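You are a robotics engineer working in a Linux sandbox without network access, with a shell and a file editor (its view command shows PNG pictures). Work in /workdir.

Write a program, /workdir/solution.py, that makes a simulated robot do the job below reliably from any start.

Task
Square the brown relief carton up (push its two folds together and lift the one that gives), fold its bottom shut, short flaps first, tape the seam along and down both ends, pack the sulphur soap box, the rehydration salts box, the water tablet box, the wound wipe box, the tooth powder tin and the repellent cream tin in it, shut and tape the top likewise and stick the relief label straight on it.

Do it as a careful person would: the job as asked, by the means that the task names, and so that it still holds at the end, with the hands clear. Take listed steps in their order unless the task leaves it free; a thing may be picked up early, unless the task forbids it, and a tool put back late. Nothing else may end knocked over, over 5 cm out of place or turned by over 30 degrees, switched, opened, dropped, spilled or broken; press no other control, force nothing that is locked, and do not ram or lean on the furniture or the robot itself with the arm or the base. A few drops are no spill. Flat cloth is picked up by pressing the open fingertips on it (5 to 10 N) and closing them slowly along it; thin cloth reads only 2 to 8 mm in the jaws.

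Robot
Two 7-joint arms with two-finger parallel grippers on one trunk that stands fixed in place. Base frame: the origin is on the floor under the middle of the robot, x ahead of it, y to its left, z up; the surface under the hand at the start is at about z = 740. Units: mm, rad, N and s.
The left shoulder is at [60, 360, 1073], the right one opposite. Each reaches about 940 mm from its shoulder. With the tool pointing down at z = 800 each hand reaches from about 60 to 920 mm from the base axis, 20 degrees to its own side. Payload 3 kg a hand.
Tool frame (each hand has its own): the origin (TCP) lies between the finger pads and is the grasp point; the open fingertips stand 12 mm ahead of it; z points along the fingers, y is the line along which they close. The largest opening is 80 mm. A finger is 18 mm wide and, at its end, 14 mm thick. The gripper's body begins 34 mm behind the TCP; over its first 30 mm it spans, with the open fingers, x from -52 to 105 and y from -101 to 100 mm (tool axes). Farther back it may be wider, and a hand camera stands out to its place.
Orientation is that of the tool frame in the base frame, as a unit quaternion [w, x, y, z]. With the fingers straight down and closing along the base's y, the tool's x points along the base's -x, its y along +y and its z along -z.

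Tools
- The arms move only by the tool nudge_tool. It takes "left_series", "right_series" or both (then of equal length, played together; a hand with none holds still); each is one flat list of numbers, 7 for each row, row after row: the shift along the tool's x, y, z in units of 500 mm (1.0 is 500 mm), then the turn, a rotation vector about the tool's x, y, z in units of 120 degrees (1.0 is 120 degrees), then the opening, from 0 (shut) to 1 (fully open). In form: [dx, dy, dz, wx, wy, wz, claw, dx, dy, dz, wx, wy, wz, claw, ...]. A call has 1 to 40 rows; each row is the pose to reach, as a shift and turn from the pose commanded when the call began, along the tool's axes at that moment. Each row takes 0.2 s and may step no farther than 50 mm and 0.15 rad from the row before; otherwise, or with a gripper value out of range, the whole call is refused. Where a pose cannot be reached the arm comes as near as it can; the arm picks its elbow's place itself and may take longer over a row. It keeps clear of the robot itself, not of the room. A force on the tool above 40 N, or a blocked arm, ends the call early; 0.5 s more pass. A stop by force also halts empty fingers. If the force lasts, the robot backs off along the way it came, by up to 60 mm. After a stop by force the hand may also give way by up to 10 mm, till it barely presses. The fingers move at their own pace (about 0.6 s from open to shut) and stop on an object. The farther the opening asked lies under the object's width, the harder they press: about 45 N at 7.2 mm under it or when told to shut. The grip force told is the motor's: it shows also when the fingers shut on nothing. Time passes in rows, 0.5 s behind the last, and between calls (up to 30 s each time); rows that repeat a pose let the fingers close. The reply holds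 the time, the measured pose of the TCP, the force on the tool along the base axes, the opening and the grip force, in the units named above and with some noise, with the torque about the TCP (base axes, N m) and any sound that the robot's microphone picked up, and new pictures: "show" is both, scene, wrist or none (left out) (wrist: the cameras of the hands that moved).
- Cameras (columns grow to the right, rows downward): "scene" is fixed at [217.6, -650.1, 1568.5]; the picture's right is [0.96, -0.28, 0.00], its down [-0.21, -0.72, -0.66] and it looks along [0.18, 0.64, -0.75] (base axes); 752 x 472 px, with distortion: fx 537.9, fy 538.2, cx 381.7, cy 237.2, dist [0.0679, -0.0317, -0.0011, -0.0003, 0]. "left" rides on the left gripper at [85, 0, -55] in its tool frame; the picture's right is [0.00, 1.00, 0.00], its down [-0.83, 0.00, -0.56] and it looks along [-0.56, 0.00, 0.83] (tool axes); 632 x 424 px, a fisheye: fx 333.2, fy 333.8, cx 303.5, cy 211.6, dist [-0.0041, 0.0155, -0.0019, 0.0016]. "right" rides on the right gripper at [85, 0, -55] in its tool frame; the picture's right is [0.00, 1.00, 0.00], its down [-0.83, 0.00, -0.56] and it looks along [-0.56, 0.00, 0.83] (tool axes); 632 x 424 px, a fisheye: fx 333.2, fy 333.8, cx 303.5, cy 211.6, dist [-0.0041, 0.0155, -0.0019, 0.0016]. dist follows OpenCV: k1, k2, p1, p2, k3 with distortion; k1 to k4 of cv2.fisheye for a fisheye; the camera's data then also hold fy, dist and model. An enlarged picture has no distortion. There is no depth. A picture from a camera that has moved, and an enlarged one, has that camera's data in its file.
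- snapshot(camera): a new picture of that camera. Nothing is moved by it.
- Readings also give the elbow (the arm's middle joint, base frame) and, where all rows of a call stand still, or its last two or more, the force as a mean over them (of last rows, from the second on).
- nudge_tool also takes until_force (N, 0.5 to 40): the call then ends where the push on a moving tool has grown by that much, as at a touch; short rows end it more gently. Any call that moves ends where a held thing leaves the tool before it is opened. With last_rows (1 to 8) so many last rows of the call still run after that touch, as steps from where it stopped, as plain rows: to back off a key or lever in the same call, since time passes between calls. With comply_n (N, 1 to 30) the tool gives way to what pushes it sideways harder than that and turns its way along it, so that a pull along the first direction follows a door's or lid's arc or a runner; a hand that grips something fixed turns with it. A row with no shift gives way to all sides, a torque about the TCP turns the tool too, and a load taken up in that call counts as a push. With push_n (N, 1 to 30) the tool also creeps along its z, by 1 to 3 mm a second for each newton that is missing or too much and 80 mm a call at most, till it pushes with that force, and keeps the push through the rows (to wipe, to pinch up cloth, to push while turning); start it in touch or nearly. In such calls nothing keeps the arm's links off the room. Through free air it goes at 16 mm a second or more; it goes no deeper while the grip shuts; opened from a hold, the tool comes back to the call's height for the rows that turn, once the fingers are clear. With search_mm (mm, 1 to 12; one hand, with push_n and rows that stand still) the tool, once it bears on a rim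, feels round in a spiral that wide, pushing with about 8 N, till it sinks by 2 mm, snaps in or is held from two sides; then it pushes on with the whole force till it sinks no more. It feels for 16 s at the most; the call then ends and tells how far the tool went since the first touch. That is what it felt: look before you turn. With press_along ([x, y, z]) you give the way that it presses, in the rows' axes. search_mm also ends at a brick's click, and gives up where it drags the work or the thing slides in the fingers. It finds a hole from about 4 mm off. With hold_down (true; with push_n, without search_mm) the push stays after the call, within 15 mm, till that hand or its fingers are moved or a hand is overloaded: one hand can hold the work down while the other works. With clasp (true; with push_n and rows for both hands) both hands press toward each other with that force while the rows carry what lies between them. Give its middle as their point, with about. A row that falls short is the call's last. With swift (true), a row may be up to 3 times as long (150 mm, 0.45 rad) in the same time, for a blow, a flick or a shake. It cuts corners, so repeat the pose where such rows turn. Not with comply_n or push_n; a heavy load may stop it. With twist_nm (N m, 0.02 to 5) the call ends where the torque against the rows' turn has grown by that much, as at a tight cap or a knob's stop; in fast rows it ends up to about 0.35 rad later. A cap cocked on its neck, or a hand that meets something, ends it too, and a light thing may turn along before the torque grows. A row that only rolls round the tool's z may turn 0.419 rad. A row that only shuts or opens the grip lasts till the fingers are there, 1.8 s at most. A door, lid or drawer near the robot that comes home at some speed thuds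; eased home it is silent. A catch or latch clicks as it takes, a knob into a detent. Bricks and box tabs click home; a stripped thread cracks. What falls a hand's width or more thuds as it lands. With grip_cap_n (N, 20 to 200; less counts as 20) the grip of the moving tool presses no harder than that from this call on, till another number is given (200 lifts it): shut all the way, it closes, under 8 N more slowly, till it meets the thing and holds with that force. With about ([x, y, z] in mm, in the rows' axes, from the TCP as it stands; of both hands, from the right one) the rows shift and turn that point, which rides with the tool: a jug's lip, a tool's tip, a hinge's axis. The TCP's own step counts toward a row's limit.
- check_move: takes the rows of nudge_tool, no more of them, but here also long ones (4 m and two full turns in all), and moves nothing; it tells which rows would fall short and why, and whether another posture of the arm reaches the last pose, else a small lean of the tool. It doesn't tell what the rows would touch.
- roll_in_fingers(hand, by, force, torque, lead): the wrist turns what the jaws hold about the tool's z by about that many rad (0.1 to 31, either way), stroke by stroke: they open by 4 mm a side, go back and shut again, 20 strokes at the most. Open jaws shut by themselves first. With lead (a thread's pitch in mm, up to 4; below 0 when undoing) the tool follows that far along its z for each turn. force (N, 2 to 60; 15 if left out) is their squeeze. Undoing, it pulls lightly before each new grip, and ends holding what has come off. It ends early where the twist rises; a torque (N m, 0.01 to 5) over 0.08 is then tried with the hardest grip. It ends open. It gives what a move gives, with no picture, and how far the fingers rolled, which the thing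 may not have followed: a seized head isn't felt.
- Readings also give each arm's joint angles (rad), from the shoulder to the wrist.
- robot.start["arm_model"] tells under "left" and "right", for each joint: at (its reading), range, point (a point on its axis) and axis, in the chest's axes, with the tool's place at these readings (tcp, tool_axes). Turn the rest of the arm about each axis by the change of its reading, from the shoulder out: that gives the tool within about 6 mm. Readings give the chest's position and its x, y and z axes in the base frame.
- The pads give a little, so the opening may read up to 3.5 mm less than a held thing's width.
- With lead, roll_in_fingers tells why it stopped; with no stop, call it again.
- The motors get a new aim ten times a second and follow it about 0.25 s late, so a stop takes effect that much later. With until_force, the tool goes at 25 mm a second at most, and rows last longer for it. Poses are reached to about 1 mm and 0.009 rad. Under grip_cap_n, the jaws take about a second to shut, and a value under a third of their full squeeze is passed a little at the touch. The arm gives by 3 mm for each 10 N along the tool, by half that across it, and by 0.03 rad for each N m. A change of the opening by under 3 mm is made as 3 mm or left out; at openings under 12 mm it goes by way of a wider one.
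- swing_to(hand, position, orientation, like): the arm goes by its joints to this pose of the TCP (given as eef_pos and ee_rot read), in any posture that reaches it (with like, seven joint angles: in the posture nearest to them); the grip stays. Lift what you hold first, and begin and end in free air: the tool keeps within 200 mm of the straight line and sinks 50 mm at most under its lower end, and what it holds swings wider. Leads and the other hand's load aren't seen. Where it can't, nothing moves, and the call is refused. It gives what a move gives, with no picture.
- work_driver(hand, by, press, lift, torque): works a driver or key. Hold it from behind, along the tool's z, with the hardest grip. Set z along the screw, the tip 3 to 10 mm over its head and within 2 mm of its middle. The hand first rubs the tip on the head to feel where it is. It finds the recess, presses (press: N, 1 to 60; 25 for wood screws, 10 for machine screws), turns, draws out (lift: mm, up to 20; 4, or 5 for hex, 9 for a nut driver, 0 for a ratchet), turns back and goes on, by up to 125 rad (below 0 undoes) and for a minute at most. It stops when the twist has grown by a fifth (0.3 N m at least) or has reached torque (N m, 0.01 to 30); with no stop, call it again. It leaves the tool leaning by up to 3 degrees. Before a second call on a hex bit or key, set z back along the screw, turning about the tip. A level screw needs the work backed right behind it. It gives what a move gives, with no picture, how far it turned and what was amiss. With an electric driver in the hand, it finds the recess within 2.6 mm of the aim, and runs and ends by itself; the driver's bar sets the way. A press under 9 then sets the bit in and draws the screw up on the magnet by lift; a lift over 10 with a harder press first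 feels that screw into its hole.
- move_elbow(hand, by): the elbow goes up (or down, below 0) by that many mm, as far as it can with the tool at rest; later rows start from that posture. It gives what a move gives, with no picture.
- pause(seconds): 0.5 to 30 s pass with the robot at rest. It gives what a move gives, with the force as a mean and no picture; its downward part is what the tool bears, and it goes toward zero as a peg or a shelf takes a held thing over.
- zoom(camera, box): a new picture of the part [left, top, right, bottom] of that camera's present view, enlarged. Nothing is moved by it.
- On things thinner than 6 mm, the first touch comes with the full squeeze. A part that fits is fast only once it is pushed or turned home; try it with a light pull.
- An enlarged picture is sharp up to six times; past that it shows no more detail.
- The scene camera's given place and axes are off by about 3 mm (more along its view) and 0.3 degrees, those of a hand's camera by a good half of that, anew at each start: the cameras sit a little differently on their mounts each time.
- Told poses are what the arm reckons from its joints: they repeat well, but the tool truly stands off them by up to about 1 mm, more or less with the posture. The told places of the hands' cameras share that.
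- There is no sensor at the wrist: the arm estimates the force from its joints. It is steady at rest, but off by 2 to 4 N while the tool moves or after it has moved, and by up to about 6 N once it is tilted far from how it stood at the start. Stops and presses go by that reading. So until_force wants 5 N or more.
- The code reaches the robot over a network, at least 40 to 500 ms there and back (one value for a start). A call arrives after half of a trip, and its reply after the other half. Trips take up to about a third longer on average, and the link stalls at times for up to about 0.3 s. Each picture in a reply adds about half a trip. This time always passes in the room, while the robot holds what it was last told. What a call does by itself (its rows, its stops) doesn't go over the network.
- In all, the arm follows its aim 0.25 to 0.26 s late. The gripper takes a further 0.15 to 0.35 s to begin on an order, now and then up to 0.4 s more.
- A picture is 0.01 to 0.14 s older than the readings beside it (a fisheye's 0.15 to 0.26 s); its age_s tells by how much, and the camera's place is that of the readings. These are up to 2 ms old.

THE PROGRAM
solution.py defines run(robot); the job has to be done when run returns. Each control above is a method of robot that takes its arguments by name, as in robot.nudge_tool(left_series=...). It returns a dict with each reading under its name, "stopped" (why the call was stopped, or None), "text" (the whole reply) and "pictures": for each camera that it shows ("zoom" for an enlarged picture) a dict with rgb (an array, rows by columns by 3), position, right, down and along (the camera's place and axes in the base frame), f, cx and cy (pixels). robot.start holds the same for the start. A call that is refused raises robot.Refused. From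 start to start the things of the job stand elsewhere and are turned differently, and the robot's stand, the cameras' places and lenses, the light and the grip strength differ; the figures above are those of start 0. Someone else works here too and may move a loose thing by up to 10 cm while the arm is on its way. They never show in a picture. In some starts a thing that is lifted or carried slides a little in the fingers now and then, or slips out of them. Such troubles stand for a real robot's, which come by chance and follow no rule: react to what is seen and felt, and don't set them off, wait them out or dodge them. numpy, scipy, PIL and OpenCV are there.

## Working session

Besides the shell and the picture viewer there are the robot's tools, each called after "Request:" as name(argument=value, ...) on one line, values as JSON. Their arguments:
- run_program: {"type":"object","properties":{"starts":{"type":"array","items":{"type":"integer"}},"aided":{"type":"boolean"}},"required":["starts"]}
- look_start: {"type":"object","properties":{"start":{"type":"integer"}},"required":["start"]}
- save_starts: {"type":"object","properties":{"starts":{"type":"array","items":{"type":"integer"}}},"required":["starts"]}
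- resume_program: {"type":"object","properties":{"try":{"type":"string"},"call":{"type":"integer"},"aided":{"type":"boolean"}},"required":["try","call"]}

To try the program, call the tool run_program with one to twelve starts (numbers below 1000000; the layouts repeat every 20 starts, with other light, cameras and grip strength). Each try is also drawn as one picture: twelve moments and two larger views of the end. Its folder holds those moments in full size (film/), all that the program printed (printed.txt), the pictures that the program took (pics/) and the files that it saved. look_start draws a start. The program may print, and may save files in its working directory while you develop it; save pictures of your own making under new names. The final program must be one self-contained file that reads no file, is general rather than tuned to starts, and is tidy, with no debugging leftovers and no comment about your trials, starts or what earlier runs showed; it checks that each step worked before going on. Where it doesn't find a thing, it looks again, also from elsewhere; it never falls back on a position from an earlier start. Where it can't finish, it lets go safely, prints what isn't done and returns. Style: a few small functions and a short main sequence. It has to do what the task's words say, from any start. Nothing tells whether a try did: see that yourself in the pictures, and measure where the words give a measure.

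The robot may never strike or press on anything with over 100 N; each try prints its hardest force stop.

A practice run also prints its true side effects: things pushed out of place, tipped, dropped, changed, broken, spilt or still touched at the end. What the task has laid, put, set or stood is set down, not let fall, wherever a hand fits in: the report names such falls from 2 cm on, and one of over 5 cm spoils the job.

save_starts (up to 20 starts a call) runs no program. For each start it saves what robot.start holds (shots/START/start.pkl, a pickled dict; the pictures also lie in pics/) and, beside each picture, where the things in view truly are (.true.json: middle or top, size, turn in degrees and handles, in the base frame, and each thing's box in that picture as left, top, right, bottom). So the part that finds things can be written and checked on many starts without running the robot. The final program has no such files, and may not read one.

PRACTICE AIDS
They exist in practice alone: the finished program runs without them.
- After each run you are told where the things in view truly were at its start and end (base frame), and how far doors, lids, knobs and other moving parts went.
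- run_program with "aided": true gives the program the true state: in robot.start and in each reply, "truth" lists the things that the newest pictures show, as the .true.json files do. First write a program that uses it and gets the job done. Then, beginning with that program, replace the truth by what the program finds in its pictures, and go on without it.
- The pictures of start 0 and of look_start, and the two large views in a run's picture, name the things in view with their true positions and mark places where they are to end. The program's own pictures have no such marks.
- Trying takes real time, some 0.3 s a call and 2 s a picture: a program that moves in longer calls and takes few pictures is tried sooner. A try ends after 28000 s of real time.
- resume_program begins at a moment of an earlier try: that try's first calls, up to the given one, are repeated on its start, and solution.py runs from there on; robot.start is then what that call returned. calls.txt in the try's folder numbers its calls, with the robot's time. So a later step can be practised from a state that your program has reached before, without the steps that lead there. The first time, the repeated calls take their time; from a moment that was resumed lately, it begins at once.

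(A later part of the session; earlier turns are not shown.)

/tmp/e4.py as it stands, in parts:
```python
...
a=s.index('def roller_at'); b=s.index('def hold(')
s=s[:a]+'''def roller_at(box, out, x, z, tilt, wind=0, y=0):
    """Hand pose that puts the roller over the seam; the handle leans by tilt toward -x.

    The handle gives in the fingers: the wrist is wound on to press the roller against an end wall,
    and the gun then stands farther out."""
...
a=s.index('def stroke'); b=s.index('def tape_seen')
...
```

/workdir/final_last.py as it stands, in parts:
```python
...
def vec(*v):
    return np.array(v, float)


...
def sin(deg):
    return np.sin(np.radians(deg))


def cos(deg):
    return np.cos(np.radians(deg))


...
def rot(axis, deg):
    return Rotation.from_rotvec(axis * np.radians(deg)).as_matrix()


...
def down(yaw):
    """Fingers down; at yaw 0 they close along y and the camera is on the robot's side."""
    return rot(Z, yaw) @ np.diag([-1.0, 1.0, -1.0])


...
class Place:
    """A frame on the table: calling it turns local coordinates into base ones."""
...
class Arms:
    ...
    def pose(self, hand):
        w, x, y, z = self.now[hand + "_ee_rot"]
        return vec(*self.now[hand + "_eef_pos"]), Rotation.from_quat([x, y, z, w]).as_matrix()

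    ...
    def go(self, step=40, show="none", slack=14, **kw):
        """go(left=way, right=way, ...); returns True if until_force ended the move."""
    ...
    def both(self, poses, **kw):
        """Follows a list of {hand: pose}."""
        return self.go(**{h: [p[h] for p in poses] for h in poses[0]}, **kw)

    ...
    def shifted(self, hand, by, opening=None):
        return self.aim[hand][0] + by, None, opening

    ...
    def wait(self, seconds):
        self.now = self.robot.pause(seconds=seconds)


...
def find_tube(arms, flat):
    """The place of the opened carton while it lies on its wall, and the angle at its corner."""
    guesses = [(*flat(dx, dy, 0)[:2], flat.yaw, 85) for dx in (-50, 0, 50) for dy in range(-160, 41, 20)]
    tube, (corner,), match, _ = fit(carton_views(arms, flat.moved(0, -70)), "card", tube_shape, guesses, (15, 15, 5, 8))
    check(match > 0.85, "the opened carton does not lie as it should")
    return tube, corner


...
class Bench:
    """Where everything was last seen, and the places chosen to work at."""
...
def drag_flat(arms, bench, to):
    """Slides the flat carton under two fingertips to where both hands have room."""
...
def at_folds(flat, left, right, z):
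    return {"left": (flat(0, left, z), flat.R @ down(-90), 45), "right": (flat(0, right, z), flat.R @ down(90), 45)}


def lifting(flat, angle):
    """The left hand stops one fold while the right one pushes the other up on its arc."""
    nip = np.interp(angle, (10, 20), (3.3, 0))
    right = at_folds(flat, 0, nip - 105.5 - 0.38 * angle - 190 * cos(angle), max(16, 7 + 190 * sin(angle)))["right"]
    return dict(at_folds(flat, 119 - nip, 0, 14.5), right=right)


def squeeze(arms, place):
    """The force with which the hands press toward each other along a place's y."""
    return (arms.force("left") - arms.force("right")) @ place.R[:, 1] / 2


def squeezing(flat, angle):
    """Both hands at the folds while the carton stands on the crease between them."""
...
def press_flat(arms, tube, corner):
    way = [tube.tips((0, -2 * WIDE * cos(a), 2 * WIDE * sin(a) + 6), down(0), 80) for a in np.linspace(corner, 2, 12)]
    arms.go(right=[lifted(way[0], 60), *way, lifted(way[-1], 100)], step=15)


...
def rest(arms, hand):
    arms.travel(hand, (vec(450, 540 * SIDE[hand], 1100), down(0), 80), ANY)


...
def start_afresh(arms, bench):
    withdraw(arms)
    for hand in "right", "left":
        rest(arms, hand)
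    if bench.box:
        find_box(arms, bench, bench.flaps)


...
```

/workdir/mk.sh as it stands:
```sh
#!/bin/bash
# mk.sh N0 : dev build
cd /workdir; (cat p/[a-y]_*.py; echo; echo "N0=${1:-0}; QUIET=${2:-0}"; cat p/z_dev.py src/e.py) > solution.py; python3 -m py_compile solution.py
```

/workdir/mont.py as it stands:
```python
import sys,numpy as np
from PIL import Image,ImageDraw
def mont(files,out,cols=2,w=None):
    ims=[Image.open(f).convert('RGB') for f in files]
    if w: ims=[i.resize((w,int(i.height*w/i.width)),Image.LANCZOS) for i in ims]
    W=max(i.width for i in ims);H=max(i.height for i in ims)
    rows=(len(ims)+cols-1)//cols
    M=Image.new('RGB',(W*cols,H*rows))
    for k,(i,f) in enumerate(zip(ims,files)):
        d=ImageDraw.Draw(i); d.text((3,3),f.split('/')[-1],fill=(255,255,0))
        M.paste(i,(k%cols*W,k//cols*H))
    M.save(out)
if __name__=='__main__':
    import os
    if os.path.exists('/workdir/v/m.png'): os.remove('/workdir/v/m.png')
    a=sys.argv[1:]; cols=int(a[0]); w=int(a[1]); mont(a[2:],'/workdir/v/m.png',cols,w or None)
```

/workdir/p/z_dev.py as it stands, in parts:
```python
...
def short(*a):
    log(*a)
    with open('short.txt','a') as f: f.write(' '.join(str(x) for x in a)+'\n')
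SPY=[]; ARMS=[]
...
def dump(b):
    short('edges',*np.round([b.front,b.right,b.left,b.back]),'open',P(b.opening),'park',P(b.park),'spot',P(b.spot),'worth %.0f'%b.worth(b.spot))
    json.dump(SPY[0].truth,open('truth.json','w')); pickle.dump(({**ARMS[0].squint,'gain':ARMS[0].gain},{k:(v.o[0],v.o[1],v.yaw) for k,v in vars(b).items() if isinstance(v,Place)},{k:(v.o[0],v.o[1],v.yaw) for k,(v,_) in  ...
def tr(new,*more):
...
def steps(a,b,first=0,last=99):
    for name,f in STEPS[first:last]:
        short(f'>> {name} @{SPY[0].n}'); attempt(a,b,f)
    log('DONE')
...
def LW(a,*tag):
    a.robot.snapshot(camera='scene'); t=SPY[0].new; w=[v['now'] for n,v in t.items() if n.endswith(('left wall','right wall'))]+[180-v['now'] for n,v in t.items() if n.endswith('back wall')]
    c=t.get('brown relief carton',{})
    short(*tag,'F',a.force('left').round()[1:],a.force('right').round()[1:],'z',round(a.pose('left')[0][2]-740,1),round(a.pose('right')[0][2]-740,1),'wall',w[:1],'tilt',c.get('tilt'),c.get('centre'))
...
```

View /workdir/v/m.png

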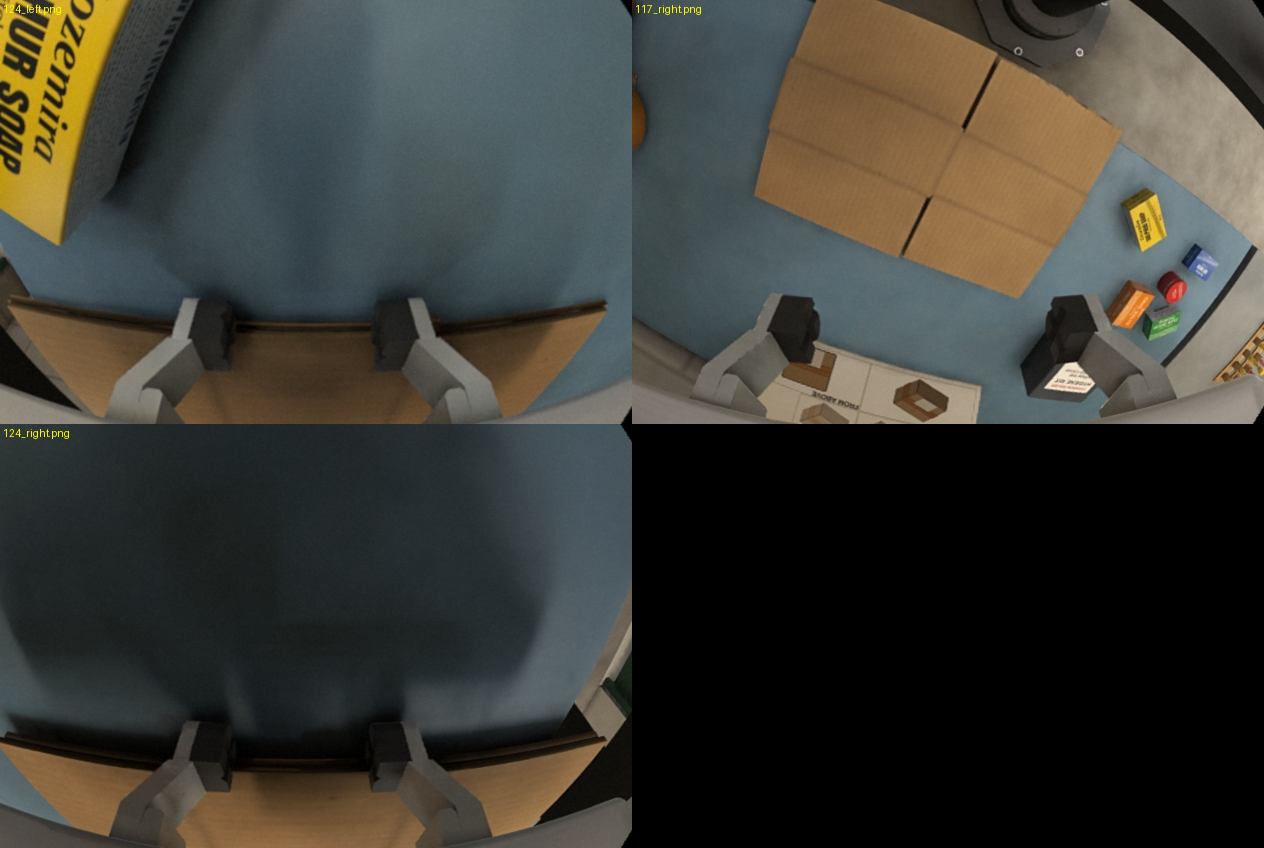

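```bash
cd /workdir; cat > src/e.py <<'E'
def main(a):
    flat=Place(489.1,-80.7,0)
    a.both([at_folds(flat, 133, -323, z) for z in (220, 40)])
    a.both([at_folds(flat, 133, -323, 16)], step=10); LW(a,'down')
    a.both([lifting(flat, 2)], step=3); LW(a,2)
    for g in range(4,31,4):
        a.both([lifting(flat, g),lifting(flat, g+2)]); LW(a,g+2)
    for g in range(35,124,16):
        a.both([squeezing(flat, k) for k in range(g,min(124,g+16),4)]); LW(a,min(123,g+12))
E
./mk.sh 90 1
```

```text
(no output)
```

Request:
resume_program(try="179_start1025", call=90, aided=true)

```text
start 1025: the program ran to its end; ended at 261 s after 31 calls; force stops 0; side effects: relief carton right is still touched; relief carton left is still touched; picture: runs/181_start1025/film.png
truly, at the start (base frame, mm): sulphur soap box middle [443.0, 136.0, 754.0], turned -124.0 degrees; brown relief carton inside top [575.0, -33.0, 838.0], turned -125.0 degrees; rehydration salts box middle [575.0, 217.0, 756.0], turned 3.0 degrees; water tablet box middle [455.0, 316.0, 752.0], turned -93.0 degrees; wound wipe box middle [586.0, 325.0, 755.0], turned 127.0 degrees; tooth powder tin middle [568.0, 133.0, 757.0], turned -81.0 degrees; repellent cream tin middle [714.0, 349.0, 754.0], turned 38.0 degrees; relief label middle [682.0, 170.0, 815.0], turned -87.0 degrees; brown relief carton left bottom flap middle [542.0, 8.0, 749.0], turned to 0.0 degrees (shut 90.0, open 0.0); brown relief carton front bottom flap middle [530.0, -2.0, 742.0], turned to 0.0 degrees (shut 90.0, open 0.0); brown relief carton back bottom flap middle [422.0, -158.0, 752.0], turned to 0.0 degrees (shut 90.0, open 0.0); brown relief carton left wall middle [616.0, -43.0, 749.0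], turned to 2.0 degrees (shut 90.0, open 0.0); brown relief carton right bottom flap middle [417.0, -173.0, 745.0], turned to -0.0 degrees (shut 90.0, open 0.0); brown relief carton back wall middle [500.0, -211.0, 752.0], turned to 178.0 degrees (shut 90.0, open 0.0); brown relief carton right wall middle [491.0, -224.0, 745.0], turned to 2.0 degrees (shut 90.0, open 0.0); brown relief carton left top flap middle [690.0, -94.0, 749.0], turned to 0.0 degrees (shut 90.0, open 0.0)
truly, at the end (base frame, mm): brown relief carton middle [494.0, -180.0, 814.0], turned -90.0 degrees; sulphur soap box middle [443.0, 136.0, 754.0], turned -124.0 degrees; brown relief carton inside top [453.0, -244.0, 886.0], turned -90.0 degrees; rehydration salts box middle [575.0, 217.0, 756.0], turned 3.0 degrees; water tablet box middle [455.0, 316.0, 752.0], turned -93.0 degrees; wound wipe box middle [586.0, 325.0, 755.0], turned 127.0 degrees; tooth powder tin middle [516.0, 280.0, 757.0], turned -134.0 degrees; repellent cream tin middle [714.0, 349.0, 754.0], turned 38.0 degrees; relief label middle [682.0, 170.0, 815.0], turned -87.0 degrees; brown relief carton left wall middle [494.0, -91.0, 982.0], turned to 135.0 degrees (shut 90.0, open 0.0); brown relief carton right wall middle [493.0, -259.0, 838.0], turned to 135.0 degrees (shut 90.0, open 0.0); brown relief carton back wall middle [494.0, -170.0, 1006.0], turned to 45.0 degrees (shut 90.0, open 0.0); brown relief carton left bottom flap middle [404.0, -90.0, 982.0], turned to -0.0 degrees (shut 90.0, open 0.0); brown relief carton left top flap middle [584.0, -91.0, 982.0], turned to -0.0 degrees (shut 90.0, open 0.0); brown relief carton right bottom flap middle [403.0, -259.0, 837.0], turned to 0.1 degrees (shut 90.0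, open 0.0); brown relief carton right top flap middle [583.0, -260.0, 837.0], turned to 0.0 degrees (shut 90.0, open 0.0)
truly, parts that move: brown relief carton left bottom flap turns from 90 (shut) to 0 (open) degrees: 0 at the start, 0 to 0 on the way, -0 at the end; brown relief carton front bottom flap turns from 90 (shut) to 0 (open) degrees: 0 at the start, 0 to 0.1 on the way, 0.1 at the end; brown relief carton back bottom flap turns from 90 (shut) to 0 (open) degrees: 0 at the start, 0 to 0 on the way, 0 at the end; brown relief carton left wall turns from 90 (shut) to 0 (open) degrees: 2 at the start, 2 to 135 on the way, 135 at the end; brown relief carton right bottom flap turns from 90 (shut) to 0 (open) degrees: -0 at the start, -0 to 0.1 on the way, 0.1 at the end; brown relief carton back wall turns from 90 (shut) to 0 (open) degrees: 178 at the start, 45 to 178 on the way, 45 at the end; brown relief carton right wall turns from 90 (shut) to 0 (open) degrees: 2 at the start, 2 to 135 on the way, 135 at the end; brown relief carton left top flap turns from 90 (shut) to 0 (open) degrees: 0 at the start, 0 to 0 on the way, -0 at the end
```

```bash
cd /workdir; R=$(ls -d runs/*_start1025 | tail -1); cat $R/short.txt; for s in 173_start44 173_start322 ; do awk '/>> square/{t=1} />> stand/{t=0} t' runs/$s/log.txt | grep -E '^[0-9]+\[.* l\[.* r\[' | sed 's/ q\[[^]]*\]//g' | head -8; done
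```

```text
down F [-0.  1.] [-0.  0.] z 16.5 16.0 wall [2.0] tilt 0 [492.0, -79.0, 742.0]
2 F [23. 10.] [-27.   1.] z 15.7 15.9 wall [2.0] tilt 0 [493.0, -74.0, 742.0]
6 F [23.  9.] [-24.  -0.] z 15.6 27.3 wall [5.3] tilt 0 [493.0, -74.0, 742.0]
10 F [22.  8.] [-18.   2.] z 15.6 40.5 wall [11.4] tilt 0 [494.0, -75.0, 742.0]
14 F [16.  7.] [-16.   2.] z 15.4 53.7 wall [15.6] tilt 0 [494.0, -76.0, 742.0]
18 F [10.  5.] [-11.   3.] z 15.4 66.5 wall [19.5] tilt 0 [494.0, -77.0, 742.0]
22 F [6. 3.] [-6.  2.] z 15.5 78.2 wall [23.4] tilt 0 [493.0, -78.0, 742.0]
26 F [5. 3.] [-4.  3.] z 15.3 90.3 wall [27.4] tilt 0 [493.0, -79.0, 742.0]
30 F [3. 1.] [-4.  1.] z 15.4 102.1 wall [31.5] tilt 0 [493.0, -80.0, 742.0]
47 F [2. 0.] [-2. -1.] z 55.2 119.2 wall [47.8] tilt 10 [493.0, -89.0, 761.0]
63 F [2. 1.] [-2.  0.] z 82.7 141.9 wall [64.3] tilt 18 [493.0, -99.0, 775.0]
79 F [4. 1.] [-6.  1.] z 107.5 160.8 wall [80.2] tilt 24 [493.0, -111.0, 786.0]
95 F [10.  5.] [-8.  3.] z 131.9 177.5 wall [97.8] tilt 31 [494.0, -129.0, 798.0]
111 F [2. 2.] [-3.  0.] z 149.9 188.1 wall [119.6] tilt 36 [494.0, -162.0, 806.0]
123 F [ 5. -0.] [-6.  0.] z 161.9 193.3 wall [135.0] tilt 41 [494.0, -180.0, 814.0]
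44[83] l[439,5,779] F[0,-1,-2] r[436,-452,780] F[0,1,1] 
45[84] l[439,5,755] F[-1,0,2] r[436,-452,756] F[-1,0,0] 
46[87] l[439,-4,754] F[-3,23,8] r[436,-431,757] F[-1,-26,0] 
47[90] l[439,-7,754] F[0,6,1] r[436,-412,842] F[-2,-6,1] 
48[96] l[438,-101,900] F[-2,2,0] r[436,-314,933] F[0,-2,-1] 
50[129] l[438,-55,856] F[0,0,-1] r[435,-369,908] F[-2,2,0] 
51[130] l[438,5,916] F[1,0,-1] r[436,-410,967] F[-1,2,0] 
52[133] l[308,-16,1226] F[-1,1,0] r[436,-424,1228] F[-1,1,-1] 
73[137] l[487,-123,782] F[-2,1,0] r[481,-580,780] F[1,1,2] 
74[138] l[487,-123,757] F[-1,0,0] r[481,-580,757] F[-2,0,4] 
75[141] l[489,-133,756] F[-2,21,5] r[481,-559,758] F[0,-22,2] 
76[145] l[488,-135,756] F[-1,6,0] r[482,-540,843] F[-1,-4,2] 
77[150] l[486,-228,902] F[0,3,-1] r[482,-440,934] F[-2,-2,2] 
79[183] l[487,-182,858] F[-1,1,-1] r[482,-496,908] F[0,1,1] 
80[185] l[487,-122,918] F[-2,1,-2] r[482,-536,968] F[0,1,0] 
81[188] l[357,-142,1227] F[0,1,-2] r[483,-549,1227] F[-1,0,1] 
```

```bash
cd /workdir; cat > src/e.py <<'E'
def main(a):
    LW(a,'now'); short(a.pose('left')[0],a.pose('right')[0]); a.robot.snapshot(camera='left'); a.robot.snapshot(camera='right'); short(tr(SPY[0].new,'carton'))
E
./mk.sh 94 1
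```

```text
(no output)
```

Request:
resume_program(try="179_start1025", call=94, aided=true)

```text
start 1025: the program ran to its end; ended at 239 s after 3 calls; force stops 0; side effects: relief carton right is still touched; relief carton left is still touched; picture: runs/182_start1025/film.png
truly, at the start (base frame, mm): sulphur soap box middle [443.0, 136.0, 754.0], turned -124.0 degrees; brown relief carton inside top [575.0, -33.0, 838.0], turned -125.0 degrees; rehydration salts box middle [575.0, 217.0, 756.0], turned 3.0 degrees; water tablet box middle [455.0, 316.0, 752.0], turned -93.0 degrees; wound wipe box middle [586.0, 325.0, 755.0], turned 127.0 degrees; tooth powder tin middle [568.0, 133.0, 757.0], turned -81.0 degrees; repellent cream tin middle [714.0, 349.0, 754.0], turned 38.0 degrees; relief label middle [682.0, 170.0, 815.0], turned -87.0 degrees; brown relief carton left bottom flap middle [542.0, 8.0, 749.0], turned to 0.0 degrees (shut 90.0, open 0.0); brown relief carton front bottom flap middle [530.0, -2.0, 742.0], turned to 0.0 degrees (shut 90.0, open 0.0); brown relief carton back bottom flap middle [422.0, -158.0, 752.0], turned to 0.0 degrees (shut 90.0, open 0.0); brown relief carton left wall middle [616.0, -43.0, 749.0], turned to 2.0 degrees (shut 90.0, open 0.0); brown relief carton right bottom flap middle [417.0, -173.0, 745.0], turned to -0.0 degrees (shut 90.0, open 0.0); brown relief carton back wall middle [500.0, -211.0, 752.0], turned to 178.0 degrees (shut 90.0, open 0.0); brown relief carton right wall middle [491.0, -224.0, 745.0], turned to 2.0 degrees (shut 90.0, open 0.0); brown relief carton left top flap middle [690.0, -94.0, 749.0], turned to 0.0 degrees (shut 90.0, open 0.0)
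truly, at the end (base frame, mm): brown relief carton middle [493.0, -77.0, 742.0], turned -91.0 degrees; sulphur soap box middle [443.0, 136.0, 754.0], turned -124.0 degrees; rehydration salts box middle [575.0, 217.0, 756.0], turned 3.0 degrees; water tablet box middle [455.0, 316.0, 752.0], turned -93.0 degrees; wound wipe box middle [586.0, 325.0, 755.0], turned 127.0 degrees; repellent cream tin middle [714.0, 349.0, 754.0], turned 38.0 degrees; relief label middle [682.0, 170.0, 815.0], turned -87.0 degrees; brown relief carton left wall middle [494.0, -48.0, 795.0], turned to 31.4 degrees (shut 90.0, open 0.0); brown relief carton right wall middle [489.0, -270.0, 792.0], turned to 31.4 degrees (shut 90.0, open 0.0); brown relief carton back wall middle [490.0, -240.0, 844.0], turned to 148.6 degrees (shut 90.0, open 0.0); brown relief carton left bottom flap middle [404.0, -46.0, 795.0], turned to -0.0 degrees (shut 90.0, open 0.0); brown relief carton right bottom flap middle [400.0, -268.0, 791.0], turned to 0.1 degrees (shut 90.0, open 0.0); brown relief carton left top flap middle [584.0, -49.0, 795.0], turned to -0.0 degrees (shut 90.0, open 0.0); brown relief carton right top flap middle [579.0, -271.0, 791.0], turned to 0.0 degrees (shut 90.0, open 0.0); brown relief carton back bottom flap middle [396.0, -238.0, 844.0], turned to 0.0 degrees (shut 90.0, open 0.0); brown relief carton front bottom flap middle [399.0, -76.0, 742.0], turned to 0.1 degrees (shut 90.0, open 0.0)
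truly, parts that move: brown relief carton left bottom flap turns from 90 (shut) to 0 (open) degrees: 0 at the start, 0 to 0 on the way, -0 at the end; brown relief carton front bottom flap turns from 90 (shut) to 0 (open) degrees: 0 at the start, 0 to 0.1 on the way, 0.1 at the end; brown relief carton back bottom flap turns from 90 (shut) to 0 (open) degrees: 0 at the start, 0 to 0 on the way, 0 at the end; brown relief carton left wall turns from 90 (shut) to 0 (open) degrees: 2 at the start, 2 to 31.4 on the way, 31.4 at the end; brown relief carton right bottom flap turns from 90 (shut) to 0 (open) degrees: -0 at the start, -0 to 0.1 on the way, 0.1 at the end; brown relief carton back wall turns from 90 (shut) to 0 (open) degrees: 178 at the start, 148.6 to 178 on the way, 148.6 at the end; brown relief carton right wall turns from 90 (shut) to 0 (open) degrees: 2 at the start, 2 to 31.4 on the way, 31.4 at the end; brown relief carton left top flap turns from 90 (shut) to 0 (open) degrees: 0 at the start, 0 to 0 on the way, -0 at the end
```

```bash
cd /workdir; R=$(ls -d runs/*_start1025 | tail -1); cat $R/short.txt; python3 mont.py 3 520 $R/pics/*.png
```

```text
now F [3. 3.] [-3.  0.] z 14.8 101.9 wall [31.4] tilt 0 [493.0, -77.0, 742.0]
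[492.2  42.7 754.8] [ 484.1 -360.   841.9]
C[493,-77,742] y-91 t0 kw 149 lw 31 rw 31
```

View /workdir/v/m.png

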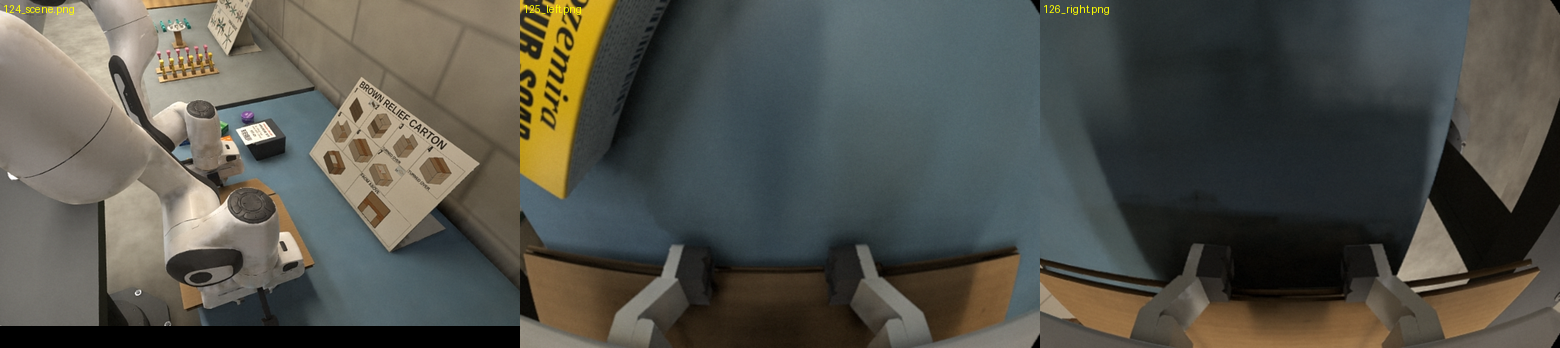

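```bash
cd /workdir; cat > src/e.py <<'E'
def main(a):
    flat=Place(489.8,-76.8,-1.15)
    for h,p in lifting(flat,30).items(): short(h,(p[0]-a.aim[h][0]).round(1))
    a.both([squeezing(flat, angle) for angle in range(35, 124, 4)]); LW(a,'123')
    a.wait(30); LW(a,'waited')
    a.both([squeezing(flat, angle) for angle in range(118, 85, -4)]); LW(a,'back')
    a.go(left=a.shifted("left", vec(0, 60, 60)), right=a.shifted("right", vec(0, -40, 60))); LW(a,'off')
    a.wait(3); LW(a,'later')
E
./mk.sh 94 1
```

```text
(no output)
```

Request:
resume_program(try="179_start1025", call=94, aided=true)

```text
start 1025: the program ran to its end; ended at 285 s after 10 calls; force stops 0; side effects: none; picture: runs/183_start1025/film.png
truly, at the start (base frame, mm): sulphur soap box middle [443.0, 136.0, 754.0], turned -124.0 degrees; brown relief carton inside top [575.0, -33.0, 838.0], turned -125.0 degrees; rehydration salts box middle [575.0, 217.0, 756.0], turned 3.0 degrees; water tablet box middle [455.0, 316.0, 752.0], turned -93.0 degrees; wound wipe box middle [586.0, 325.0, 755.0], turned 127.0 degrees; tooth powder tin middle [568.0, 133.0, 757.0], turned -81.0 degrees; repellent cream tin middle [714.0, 349.0, 754.0], turned 38.0 degrees; relief label middle [682.0, 170.0, 815.0], turned -87.0 degrees; brown relief carton left bottom flap middle [542.0, 8.0, 749.0], turned to 0.0 degrees (shut 90.0, open 0.0); brown relief carton front bottom flap middle [530.0, -2.0, 742.0], turned to 0.0 degrees (shut 90.0, open 0.0); brown relief carton back bottom flap middle [422.0, -158.0, 752.0], turned to 0.0 degrees (shut 90.0, open 0.0); brown relief carton left wall middle [616.0, -43.0, 749.0], turned to 2.0 degrees (shut 90.0, open 0.0); brown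 relief carton right bottom flap middle [417.0, -173.0, 745.0], turned to -0.0 degrees (shut 90.0, open 0.0); brown relief carton back wall middle [500.0, -211.0, 752.0], turned to 178.0 degrees (shut 90.0, open 0.0); brown relief carton right wall middle [491.0, -224.0, 745.0], turned to 2.0 degrees (shut 90.0, open 0.0); brown relief carton left top flap middle [690.0, -94.0, 749.0], turned to 0.0 degrees (shut 90.0, open 0.0)
truly, at the end (base frame, mm): brown relief carton middle [491.0, -147.0, 742.0], turned -91.0 degrees; sulphur soap box middle [443.0, 136.0, 754.0], turned -124.0 degrees; rehydration salts box middle [575.0, 217.0, 756.0], turned 3.0 degrees; water tablet box middle [455.0, 316.0, 752.0], turned -93.0 degrees; wound wipe box middle [586.0, 325.0, 755.0], turned 127.0 degrees; tooth powder tin middle [516.0, 280.0, 757.0], turned -134.0 degrees; repellent cream tin middle [714.0, 349.0, 754.0], turned 38.0 degrees; relief label middle [682.0, 170.0, 815.0], turned -87.0 degrees; brown relief carton left wall middle [493.0, -53.0, 837.0], turned to 79.2 degrees (shut 90.0, open 0.0); brown relief carton right wall middle [489.0, -277.0, 837.0], turned to 79.2 degrees (shut 90.0, open 0.0); brown relief carton left bottom flap middle [403.0, -51.0, 837.0], turned to -0.0 degrees (shut 90.0, open 0.0); brown relief carton left top flap middle [583.0, -55.0, 837.0], turned to -0.0 degrees (shut 90.0, open 0.0); brown relief carton right bottom flap middle [399.0, -275.0, 836.0], turned to 0.1 degrees (shut 90.0, open 0.0); brown relief carton back wall middle [491.0, -182.0, 932.0], turned to 100.8 degrees (shut 90.0, open 0.0); brown relief carton right top flap middle [579.0, -278.0, 837.0], turned to 0.0 degrees (shut 90.0, open 0.0); brown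 relief carton back bottom flap middle [397.0, -181.0, 932.0], turned to 0.1 degrees (shut 90.0, open 0.0)
truly, parts that move: brown relief carton left bottom flap turns from 90 (shut) to 0 (open) degrees: 0 at the start, 0 to 0 on the way, -0 at the end; brown relief carton front bottom flap turns from 90 (shut) to 0 (open) degrees: 0 at the start, 0 to 0.1 on the way, 0.1 at the end; brown relief carton back bottom flap turns from 90 (shut) to 0 (open) degrees: 0 at the start, 0 to 0.1 on the way, 0.1 at the end; brown relief carton left wall turns from 90 (shut) to 0 (open) degrees: 2 at the start, 2 to 135 on the way, 79.2 at the end; brown relief carton right bottom flap turns from 90 (shut) to 0 (open) degrees: -0 at the start, -0 to 0.1 on the way, 0.1 at the end; brown relief carton back wall turns from 90 (shut) to 0 (open) degrees: 178 at the start, 45 to 178 on the way, 100.8 at the end; brown relief carton right wall turns from 90 (shut) to 0 (open) degrees: 2 at the start, 2 to 135 on the way, 79.2 at the end; brown relief carton left top flap turns from 90 (shut) to 0 (open) degrees: 0 at the start, 0 to 0 on the way, -0 at the end
```

```bash
cd /workdir; R=$(ls -d runs/*_start1025 | tail -1); cat $R/short.txt; python3 mont.py 3 520 $R/pics/*.png
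```

```text
left [-0.  -0.5 -0.3]
right [0.1 1.8 0.1]
123 F [7. 1.] [-7.  1.] z 162.4 193.1 wall [135.0] tilt 42 [491.0, -174.0, 814.0]
waited F [7. 2.] [-7.  2.] z 162.2 193.1 wall [135.0] tilt 42 [491.0, -175.0, 814.0]
back F [-1.  1.] [-0.  1.] z 117.1 167.4 wall [79.2] tilt 0 [491.0, -147.0, 742.0]
off F [0. 0.] [ 1. -1.] z 176.5 227.4 wall [79.2] tilt 0 [491.0, -147.0, 742.0]
later F [0. 0.] [ 1. -0.] z 176.8 227.2 wall [79.2] tilt 0 [491.0, -147.0, 742.0]
```

```bash
cd /workdir; cat > src/e.py <<'E'
def main(a):
    LW(a,'now'); short(a.pose('left')[0],a.pose('right')[0]); a.robot.snapshot(camera='left'); a.robot.snapshot(camera='right'); short(tr(SPY[0].new,'carton'))
    a.wait(30); LW(a,'waited')
E
./mk.sh 95 1
```

```text
(no output)
```

Request:
resume_program(try="179_start1025", call=95, aided=true)

```text
start 1025: the program ran to its end; ended at 276 s after 5 calls; force stops 0; side effects: none; picture: runs/184_start1025/film.png
truly, at the start (base frame, mm): sulphur soap box middle [443.0, 136.0, 754.0], turned -124.0 degrees; brown relief carton inside top [575.0, -33.0, 838.0], turned -125.0 degrees; rehydration salts box middle [575.0, 217.0, 756.0], turned 3.0 degrees; water tablet box middle [455.0, 316.0, 752.0], turned -93.0 degrees; wound wipe box middle [586.0, 325.0, 755.0], turned 127.0 degrees; tooth powder tin middle [568.0, 133.0, 757.0], turned -81.0 degrees; repellent cream tin middle [714.0, 349.0, 754.0], turned 38.0 degrees; relief label middle [682.0, 170.0, 815.0], turned -87.0 degrees; brown relief carton left bottom flap middle [542.0, 8.0, 749.0], turned to 0.0 degrees (shut 90.0, open 0.0); brown relief carton front bottom flap middle [530.0, -2.0, 742.0], turned to 0.0 degrees (shut 90.0, open 0.0); brown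 relief carton back bottom flap middle [422.0, -158.0, 752.0], turned to 0.0 degrees (shut 90.0, open 0.0); brown relief carton left wall middle [616.0, -43.0, 749.0], turned to 2.0 degrees (shut 90.0, open 0.0); brown relief carton right bottom flap middle [417.0, -173.0, 745.0], turned to -0.0 degrees (shut 90.0, open 0.0); brown relief carton back wall middle [500.0, -211.0, 752.0], turned to 178.0 degrees (shut 90.0, open 0.0); brown relief carton right wall middle [491.0, -224.0, 745.0], turned to 2.0 degrees (shut 90.0, open 0.0); brown relief carton left top flap middle [690.0, -94.0, 749.0], turned to 0.0 degrees (shut 90.0, open 0.0)
truly, at the end (base frame, mm): brown relief carton middle [493.0, -78.0, 742.0], turned -91.0 degrees; sulphur soap box middle [443.0, 136.0, 754.0], turned -124.0 degrees; brown relief carton inside top [453.0, -77.0, 838.0], turned -91.0 degrees; rehydration salts box middle [575.0, 217.0, 756.0], turned 3.0 degrees; water tablet box middle [455.0, 316.0, 752.0], turned -93.0 degrees; wound wipe box middle [586.0, 325.0, 755.0], turned 127.0 degrees; tooth powder tin middle [516.0, 280.0, 757.0], turned -134.0 degrees; repellent cream tin middle [714.0, 349.0, 754.0], turned 38.0 degrees; relief label middle [682.0, 170.0, 815.0], turned -87.0 degrees; brown relief carton left wall middle [493.0, -60.0, 767.0], turned to 12.9 degrees (shut 90.0, open 0.0); brown relief carton back wall middle [489.0, -263.0, 788.0], turned to 167.1 degrees (shut 90.0, open 0.0); brown relief carton left bottom flap middle [403.0, -58.0, 767.0], turned to 0.0 degrees (shut 90.0, open 0.0); brown relief carton left top flap middle [583.0, -62.0, 767.0], turned to 0.0 degrees (shut 90.0, open 0.0); brown relief carton right wall middle [488.0, -281.0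, 763.0], turned to 12.9 degrees (shut 90.0, open 0.0); brown relief carton back bottom flap middle [395.0, -261.0, 788.0], turned to 0.0 degrees (shut 90.0, open 0.0); brown relief carton back top flap middle [583.0, -265.0, 788.0], turned to 0.0 degrees (shut 90.0, open 0.0)
truly, parts that move: brown relief carton left bottom flap turns from 90 (shut) to 0 (open) degrees: 0 at the start, 0 to 0 on the way, 0 at the end; brown relief carton front bottom flap turns from 90 (shut) to 0 (open) degrees: 0 at the start, 0 to 0.1 on the way, 0.1 at the end; brown relief carton back bottom flap turns from 90 (shut) to 0 (open) degrees: 0 at the start, 0 to 0 on the way, 0 at the end; brown relief carton left wall turns from 90 (shut) to 0 (open) degrees: 2 at the start, 2 to 31.4 on the way, 12.9 at the end; brown relief carton right bottom flap turns from 90 (shut) to 0 (open) degrees: -0 at the start, -0 to -0 on the way, -0 at the end; brown relief carton back wall turns from 90 (shut) to 0 (open) degrees: 178 at the start, 148.6 to 178 on the way, 167.1 at the end; brown relief carton right wall turns from 90 (shut) to 0 (open) degrees: 2 at the start, 2 to 31.4 on the way, 12.9 at the end; brown relief carton left top flap turns from 90 (shut) to 0 (open) degrees: 0 at the start, 0 to 0 on the way, 0 at the end
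```

```bash
cd /workdir; R=$(ls -d runs/*_start1025 | tail -1); cat $R/short.txt; python3 mont.py 4 390 $R/pics/*.png
```

```text
now F [0. 1.] [-1.  1.] z 161.6 193.2 wall [12.9] tilt 0 [493.0, -78.0, 742.0]
[491.  -49.1 901.6] [ 486.  -261.7  933.2]
C[493,-78,742] y-91 t0 I[453,-77,838] kw 167 lw 13 rw 13
waited F [1. 1.] [-1.  1.] z 161.9 193.2 wall [12.9] tilt 0 [493.0, -78.0, 742.0]
```

View /workdir/v/m.png

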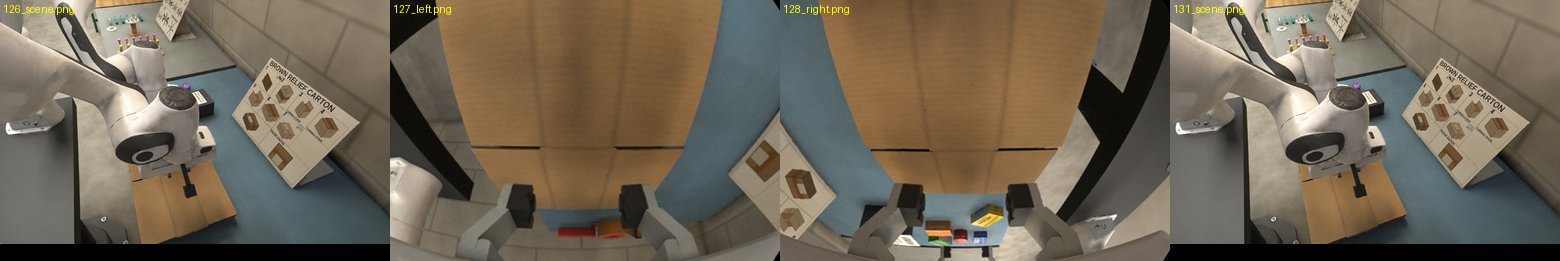

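```bash
cd /workdir; cat > src/e.py <<'E'
def sq2(flat, angle, ramp, loose=0):
    rise = np.degrees(np.arctan2(190 * sin(angle), 220 + 190 * cos(angle))) - 11
    rise = min(rise, ramp * (angle - 35))
    lean, y = 0.3 * max(0, angle - 75), -110 - 0.35 * (angle - 30)
    left = vec(0, y + loose + 220 * cos(rise) + 9 * cos(lean), 14 + 220 * sin(rise) - 9 * sin(lean))
    right = vec(0, y - 190 * cos(angle - rise) - 9 * cos(lean / 2), 7 + 190 * sin(angle - rise) - 9 * sin(lean / 2))
    return {"left": (flat(*left), flat.R @ rot(X, -lean) @ down(-90), 45),
            "right": (flat(*right), flat.R @ rot(X, lean / 2) @ down(90), 45)}
def wall(a):
    a.robot.snapshot(camera='left'); t=SPY[0].new
    w=[v['now'] for n,v in t.items() if n.endswith(('left wall','right wall'))]+[180-v['now'] for n,v in t.items() if n.endswith('back wall')]
    if not w:
        a.robot.snapshot(camera='scene'); t=SPY[0].new
        w=[v['now'] for n,v in t.items() if n.endswith(('left wall','right wall'))]+[180-v['now'] for n,v in t.items() if n.endswith('back wall')]
    return w[0] if w else -1
def trial(a,b,name,loose):
    flat = drag_flat(a, b, b.opening)
    a.both([at_folds(flat, 133, -323, z) for z in (220, 40)])
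    a.both([at_folds(flat, 133, -323, 16)], step=10)
    a.both([lifting(flat, 2)], step=3)
    a.both([lifting(flat, angle) for angle in range(4, 31, 2)]); f=squeeze(a,flat)
    def loosen(p): return dict(p,left=(p['left'][0]+loose*flat.R[:,1],*p['left'][1:]))
    if name=='A': way=[squeezing(flat,g) for g in range(35,64,4)]
    if name=='B': way=[squeezing(flat,g) for g in range(39,64,4)]
    if name=='C': way=[sq2(flat,g,0.8) for g in range(35,64,4)]
    a.both([loosen(p) for p in way]); w=wall(a)
    short('RES',name,loose,'F%.1f'%f,round(w))
    a.both(way[::-1]+[lifting(flat,g) for g in (30,24,18)]) if w>45 else None
    a.go(left=[a.shifted("left", vec(0, 30, 0)),a.shifted("left", vec(0, 60, 160))], right=[a.shifted("right", vec(0, -40, 0)),a.shifted("right", vec(0, -40, 160))])
    rest(a,'left'); press_flat(a,flat,max(5,wall(a)))
def main(a):
    b=Bench(a); dump(b); steps(a,b,0,2)
    trial(a,b,'C',2)
    steps(a,b,2,3)
    tube,corner=find_tube(a,b.flat); press_flat(a,tube,corner); start_afresh(a,b)
    for loose in (0,1.5,3,4.5):
        for name in 'ABC': trial(a,b,name,loose)
E
./mk.sh 0 1
```

```text
(no output)
```

Request:
run_program(starts=[1025,100], aided=true)

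```text
start 1025: the program ran to its end; ended at 290 s after 117 calls; force stops 1, the hardest at 40 N; side effects: relief carton right is still touched; relief carton left is still touched; picture: runs/185_start1025/film.png
truly, at the start (base frame, mm): sulphur soap box middle [443.0, 136.0, 754.0], turned -124.0 degrees; brown relief carton inside top [575.0, -33.0, 838.0], turned -125.0 degrees; rehydration salts box middle [575.0, 217.0, 756.0], turned 3.0 degrees; water tablet box middle [455.0, 316.0, 752.0], turned -93.0 degrees; wound wipe box middle [586.0, 325.0, 755.0], turned 127.0 degrees; tooth powder tin middle [568.0, 133.0, 757.0], turned -81.0 degrees; repellent cream tin middle [714.0, 349.0, 754.0], turned 38.0 degrees; relief label middle [682.0, 170.0, 815.0], turned -87.0 degrees; brown relief carton left bottom flap middle [542.0, 8.0, 749.0], turned to 0.0 degrees (shut 90.0, open 0.0); brown relief carton front bottom flap middle [530.0, -2.0, 742.0], turned to 0.0 degrees (shut 90.0, open 0.0); brown relief carton back bottom flap middle [422.0, -158.0, 752.0], turned to 0.0 degrees (shut 90.0, open 0.0); brown relief carton left wall middle [616.0, -43.0, 749.0], turned to 2.0 degrees (shut 90.0, open 0.0); brown relief carton right bottom flap middle [417.0, -173.0, 745.0], turned to -0.0 degrees (shut 90.0, open 0.0); brown relief carton back wall middle [500.0, -211.0, 752.0], turned to 178.0 degrees (shut 90.0, open 0.0); brown relief carton right wall middle [491.0, -224.0, 745.0], turned to 2.0 degrees (shut 90.0, open 0.0); brown relief carton left top flap middle [690.0, -94.0, 749.0], turned to 0.0 degrees (shut 90.0, open 0.0)
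truly, at the end (base frame, mm): brown relief carton middle [491.0, -74.0, 742.0], turned -91.0 degrees; sulphur soap box middle [443.0, 136.0, 754.0], turned -124.0 degrees; rehydration salts box middle [575.0, 217.0, 756.0], turned 3.0 degrees; water tablet box middle [455.0, 316.0, 752.0], turned -93.0 degrees; wound wipe box middle [586.0, 325.0, 755.0], turned 127.0 degrees; repellent cream tin middle [714.0, 349.0, 754.0], turned 38.0 degrees; relief label middle [682.0, 170.0, 815.0], turned -87.0 degrees; brown relief carton left wall middle [492.0, -46.0, 791.0], turned to 29.0 degrees (shut 90.0, open 0.0); brown relief carton right wall middle [489.0, -268.0, 788.0], turned to 29.0 degrees (shut 90.0, open 0.0); brown relief carton back wall middle [489.0, -240.0, 838.0], turned to 151.0 degrees (shut 90.0, open 0.0); brown relief carton left bottom flap middle [402.0, -45.0, 791.0], turned to 0.0 degrees (shut 90.0, open 0.0); brown relief carton left top flap middle [581.0, -47.0, 791.0], turned to 0.0 degrees (shut 90.0, open 0.0); brown relief carton right bottom flap middle [399.0, -267.0, 788.0], turned to 0.0 degrees (shut 90.0, open 0.0); brown relief carton right top flap middle [579.0, -269.0, 788.0], turned to -0.0 degrees (shut 90.0, open 0.0); brown relief carton front bottom flap middle [397.0, -73.0, 742.0], turned to 0.1 degrees (shut 90.0, open 0.0); brown relief carton back bottom flap middle [396.0, -239.0, 838.0], turned to 0.2 degrees (shut 90.0, open 0.0)
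truly, parts that move: brown relief carton left bottom flap turns from 90 (shut) to 0 (open) degrees: 0 at the start, 0 to 0 on the way, 0 at the end; brown relief carton front bottom flap turns from 90 (shut) to 0 (open) degrees: 0 at the start, 0 to 0.1 on the way, 0.1 at the end; brown relief carton back bottom flap turns from 90 (shut) to 0 (open) degrees: 0 at the start, 0 to 0.2 on the way, 0.2 at the end; brown relief carton left wall turns from 90 (shut) to 0 (open) degrees: 2 at the start, 2 to 135 on the way, 29 at the end; brown relief carton right bottom flap turns from 90 (shut) to 0 (open) degrees: -0 at the start, -0 to -0 on the way, 0 at the end; brown relief carton back wall turns from 90 (shut) to 0 (open) degrees: 178 at the start, 45 to 178 on the way, 151 at the end; brown relief carton right wall turns from 90 (shut) to 0 (open) degrees: 2 at the start, 2 to 135 on the way, 29 at the end; brown relief carton left top flap turns from 90 (shut) to 0 (open) degrees: 0 at the start, 0 to 0 on the way, 0 at the end

start 100: the program ran to its end; ended at 227 s after 102 calls; force stops 1, the hardest at 40 N; side effects: none; picture: runs/185_start100/film.png
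truly, at the start (base frame, mm): brown relief carton middle [465.0, -46.0, 742.0], turned -77.0 degrees; sulphur soap box middle [276.0, 136.0, 754.0], turned 154.0 degrees; brown relief carton inside top [426.0, -54.0, 838.0], turned -77.0 degrees; rehydration salts box middle [439.0, 288.0, 756.0], turned -159.0 degrees; water tablet box middle [438.0, 141.0, 752.0], turned 58.0 degrees; wound wipe box middle [310.0, 265.0, 755.0], turned 160.0 degrees; tooth powder tin middle [489.0, 393.0, 757.0], turned 120.0 degrees; repellent cream tin middle [588.0, 338.0, 754.0], turned -146.0 degrees; relief label middle [541.0, 165.0, 815.0], turned -101.0 degrees; label feeder middle [568.0, 159.0, 777.0], turned -101.0 degrees; carton leaflet middle [780.0, -57.0, 873.0], turned -84.0 degrees; brown relief carton left top flap middle [549.0, -11.0, 749.0], turned to 0.0 degrees (shut 90.0, open 0.0); brown relief carton back top flap middle [598.0, -210.0, 752.0], turned to 0.0 degrees (shut 90.0, open 0.0); brown relief carton front top flap middle [556.0, -25.0, 742.0], turned to 0.0 degrees (shut 90.0, open 0.0); brown relief carton left wall middle [461.0, -31.0, 749.0], turned to 2.0 degrees (shut 90.0, open 0.0); brown relief carton back wall middle [507.0, -231.0, 752.0], turned to 178.0 degrees (shut 90.0, open 0.0)
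truly, at the end (base frame, mm): brown relief carton middle [392.0, -59.0, 742.0], turned -91.0 degrees; sulphur soap box middle [276.0, 136.0, 754.0], turned 154.0 degrees; water tablet box middle [438.0, 141.0, 752.0], turned 58.0 degrees; repellent cream tin middle [588.0, 338.0, 754.0], turned -146.0 degrees; relief label middle [541.0, 165.0, 815.0], turned -101.0 degrees; brown relief carton left wall middle [392.0, -41.0, 768.0], turned to 13.8 degrees (shut 90.0, open 0.0); brown relief carton right wall middle [389.0, -262.0, 764.0], turned to 13.8 degrees (shut 90.0, open 0.0); brown relief carton back wall middle [389.0, -243.0, 791.0], turned to 166.2 degrees (shut 90.0, open 0.0); brown relief carton left bottom flap middle [302.0, -39.0, 768.0], turned to 0.0 degrees (shut 90.0, open 0.0); brown relief carton left top flap middle [482.0, -42.0, 768.0], turned to 0.0 degrees (shut 90.0, open 0.0); brown relief carton right bottom flap middle [299.0, -260.0, 764.0], turned to -0.0 degrees (shut 90.0, open 0.0); brown relief carton right top flap middle [479.0, -263.0, 764.0], turned to -0.0 degrees (shut 90.0, open 0.0); brown relief carton front bottom flap middle [298.0, -57.0, 742.0], turned to 0.0 degrees (shut 90.0, open 0.0); brown relief carton back bottom flap middle [295.0, -242.0, 791.0], turned to 0.1 degrees (shut 90.0, open 0.0); brown relief carton front top flap middle [486.0, -60.0, 742.0], turned to 0.1 degrees (shut 90.0, open 0.0); brown relief carton back top flap middle [483.0, -245.0, 791.0], turned to 0.1 degrees (shut 90.0, open 0.0)
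truly, parts that move: brown relief carton left top flap turns from 90 (shut) to 0 (open) degrees: 0 at the start, 0 to 0 on the way, 0 at the end; brown relief carton back top flap turns from 90 (shut) to 0 (open) degrees: 0 at the start, 0 to 0.1 on the way, 0.1 at the end; brown relief carton front top flap turns from 90 (shut) to 0 (open) degrees: 0 at the start, 0 to 0.1 on the way, 0.1 at the end; brown relief carton left wall turns from 90 (shut) to 0 (open) degrees: 2 at the start, 2 to 135 on the way, 13.8 at the end; brown relief carton back wall turns from 90 (shut) to 0 (open) degrees: 178 at the start, 45 to 178 on the way, 166.2 at the end; brown relief carton left bottom flap turns from 90 (shut) to 0 (open) degrees: 0 at the start, 0 to 0 on the way, 0 at the end; brown relief carton back bottom flap turns from 90 (shut) to 0 (open) degrees: 0 at the start, 0 to 0.1 on the way, 0.1 at the end; brown relief carton right bottom flap turns from 90 (shut) to 0 (open) degrees: -0 at the start, -0 to -0 on the way, -0 at the end
```

```bash
cd /workdir; N=$(ls runs | tail -1 | cut -c1-3); for d in runs/${N}_*; do echo $d; grep -E 'RES|TROUBLE|RETRY|Error|limit' $d/short.txt | cut -c1-200 | paste - - - ; done
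```

```text
runs/185_start100
RES C 2 F7.4 64	RES A 0 F7.2 63	101[226] l[390,70,752] F[-1,-1,2] r[385,-377,805] F[0,0,-2] in row 2 (left hand): the force on the tool passed its limit at 40 N (the readings are from after the stop); the commanded
TROUBLE 101 stopped in row 2 (left hand): the force on the tool passed its limit at 40 N (the readings are from after the stop); the commanded pose is now the measured one ['trial:1807', 'touched:218'		
runs/185_start1025
RES C 2 F6.6 62	RES A 0 F5.3 63	116[290] l[488,43,761] F[-1,3,6] r[485,-360,841] F[1,-1,-1] in row 11 (left hand): the force on the tool passed its limit at 40 N (the readings are from after the stop); the commande
TROUBLE 116 stopped in row 11 (left hand): the force on the tool passed its limit at 40 N (the readings are from after the stop); the commanded pose is now the measured one ['trial:1806', 'touched:218		
```

```bash
cd /workdir; sed -n '1806,1807p' solution.py | cut -c1-170; tail -7 runs/185_start100/log.txt | cut -c1-130;  tail -7 runs/185_start1025/log.txt | cut -c1-130
```

```text
    a.both(way[::-1]+[lifting(flat,g) for g in (30,24,18)]) if w>45 else None
    a.go(left=[a.shifted("left", vec(0, 30, 0)),a.shifted("left", vec(0, 60, 160))], right=[a.shifted("right", vec(0, -40, 0)),a.shifted("right", vec(0, -40, 160))])
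96[217] l[392,64,752] F[0,27,12] r[384,-363,756] F[0,-27,0] 
97[220] l[391,61,752] F[-2,10,8] r[386,-345,842] F[1,-5,1] 
98[222] l[391,38,817] F[0,4,0] r[386,-328,882] F[1,-2,-1] 
RES A 0 F7.2 63
100[226] l[392,61,752] F[-1,12,8] r[386,-357,806] F[1,-9,3] 
101[226] l[390,70,752] F[-1,-1,2] r[385,-377,805] F[0,0,-2] in row 2 (left hand): the force on the tool passed its limit at 40 N (
TROUBLE 101 stopped in row 2 (left hand): the force on the tool passed its limit at 40 N (the readings are from after the stop); t
111[277] l[488,57,757] F[0,-1,1] r[484,-400,757] F[0,0,0] 
112[280] l[488,48,755] F[-2,20,5] r[484,-379,757] F[1,-22,0] 
113[284] l[487,45,755] F[0,5,1] r[485,-360,843] F[1,-6,1] 
114[286] l[486,23,821] F[-1,4,0] r[484,-342,882] F[-1,-4,2] 
RES A 0 F5.3 63
116[290] l[488,43,761] F[-1,3,6] r[485,-360,841] F[1,-1,-1] in row 11 (left hand): the force on the tool passed its limit at 40 N 
TROUBLE 116 stopped in row 11 (left hand): the force on the tool passed its limit at 40 N (the readings are from after the stop); 
```

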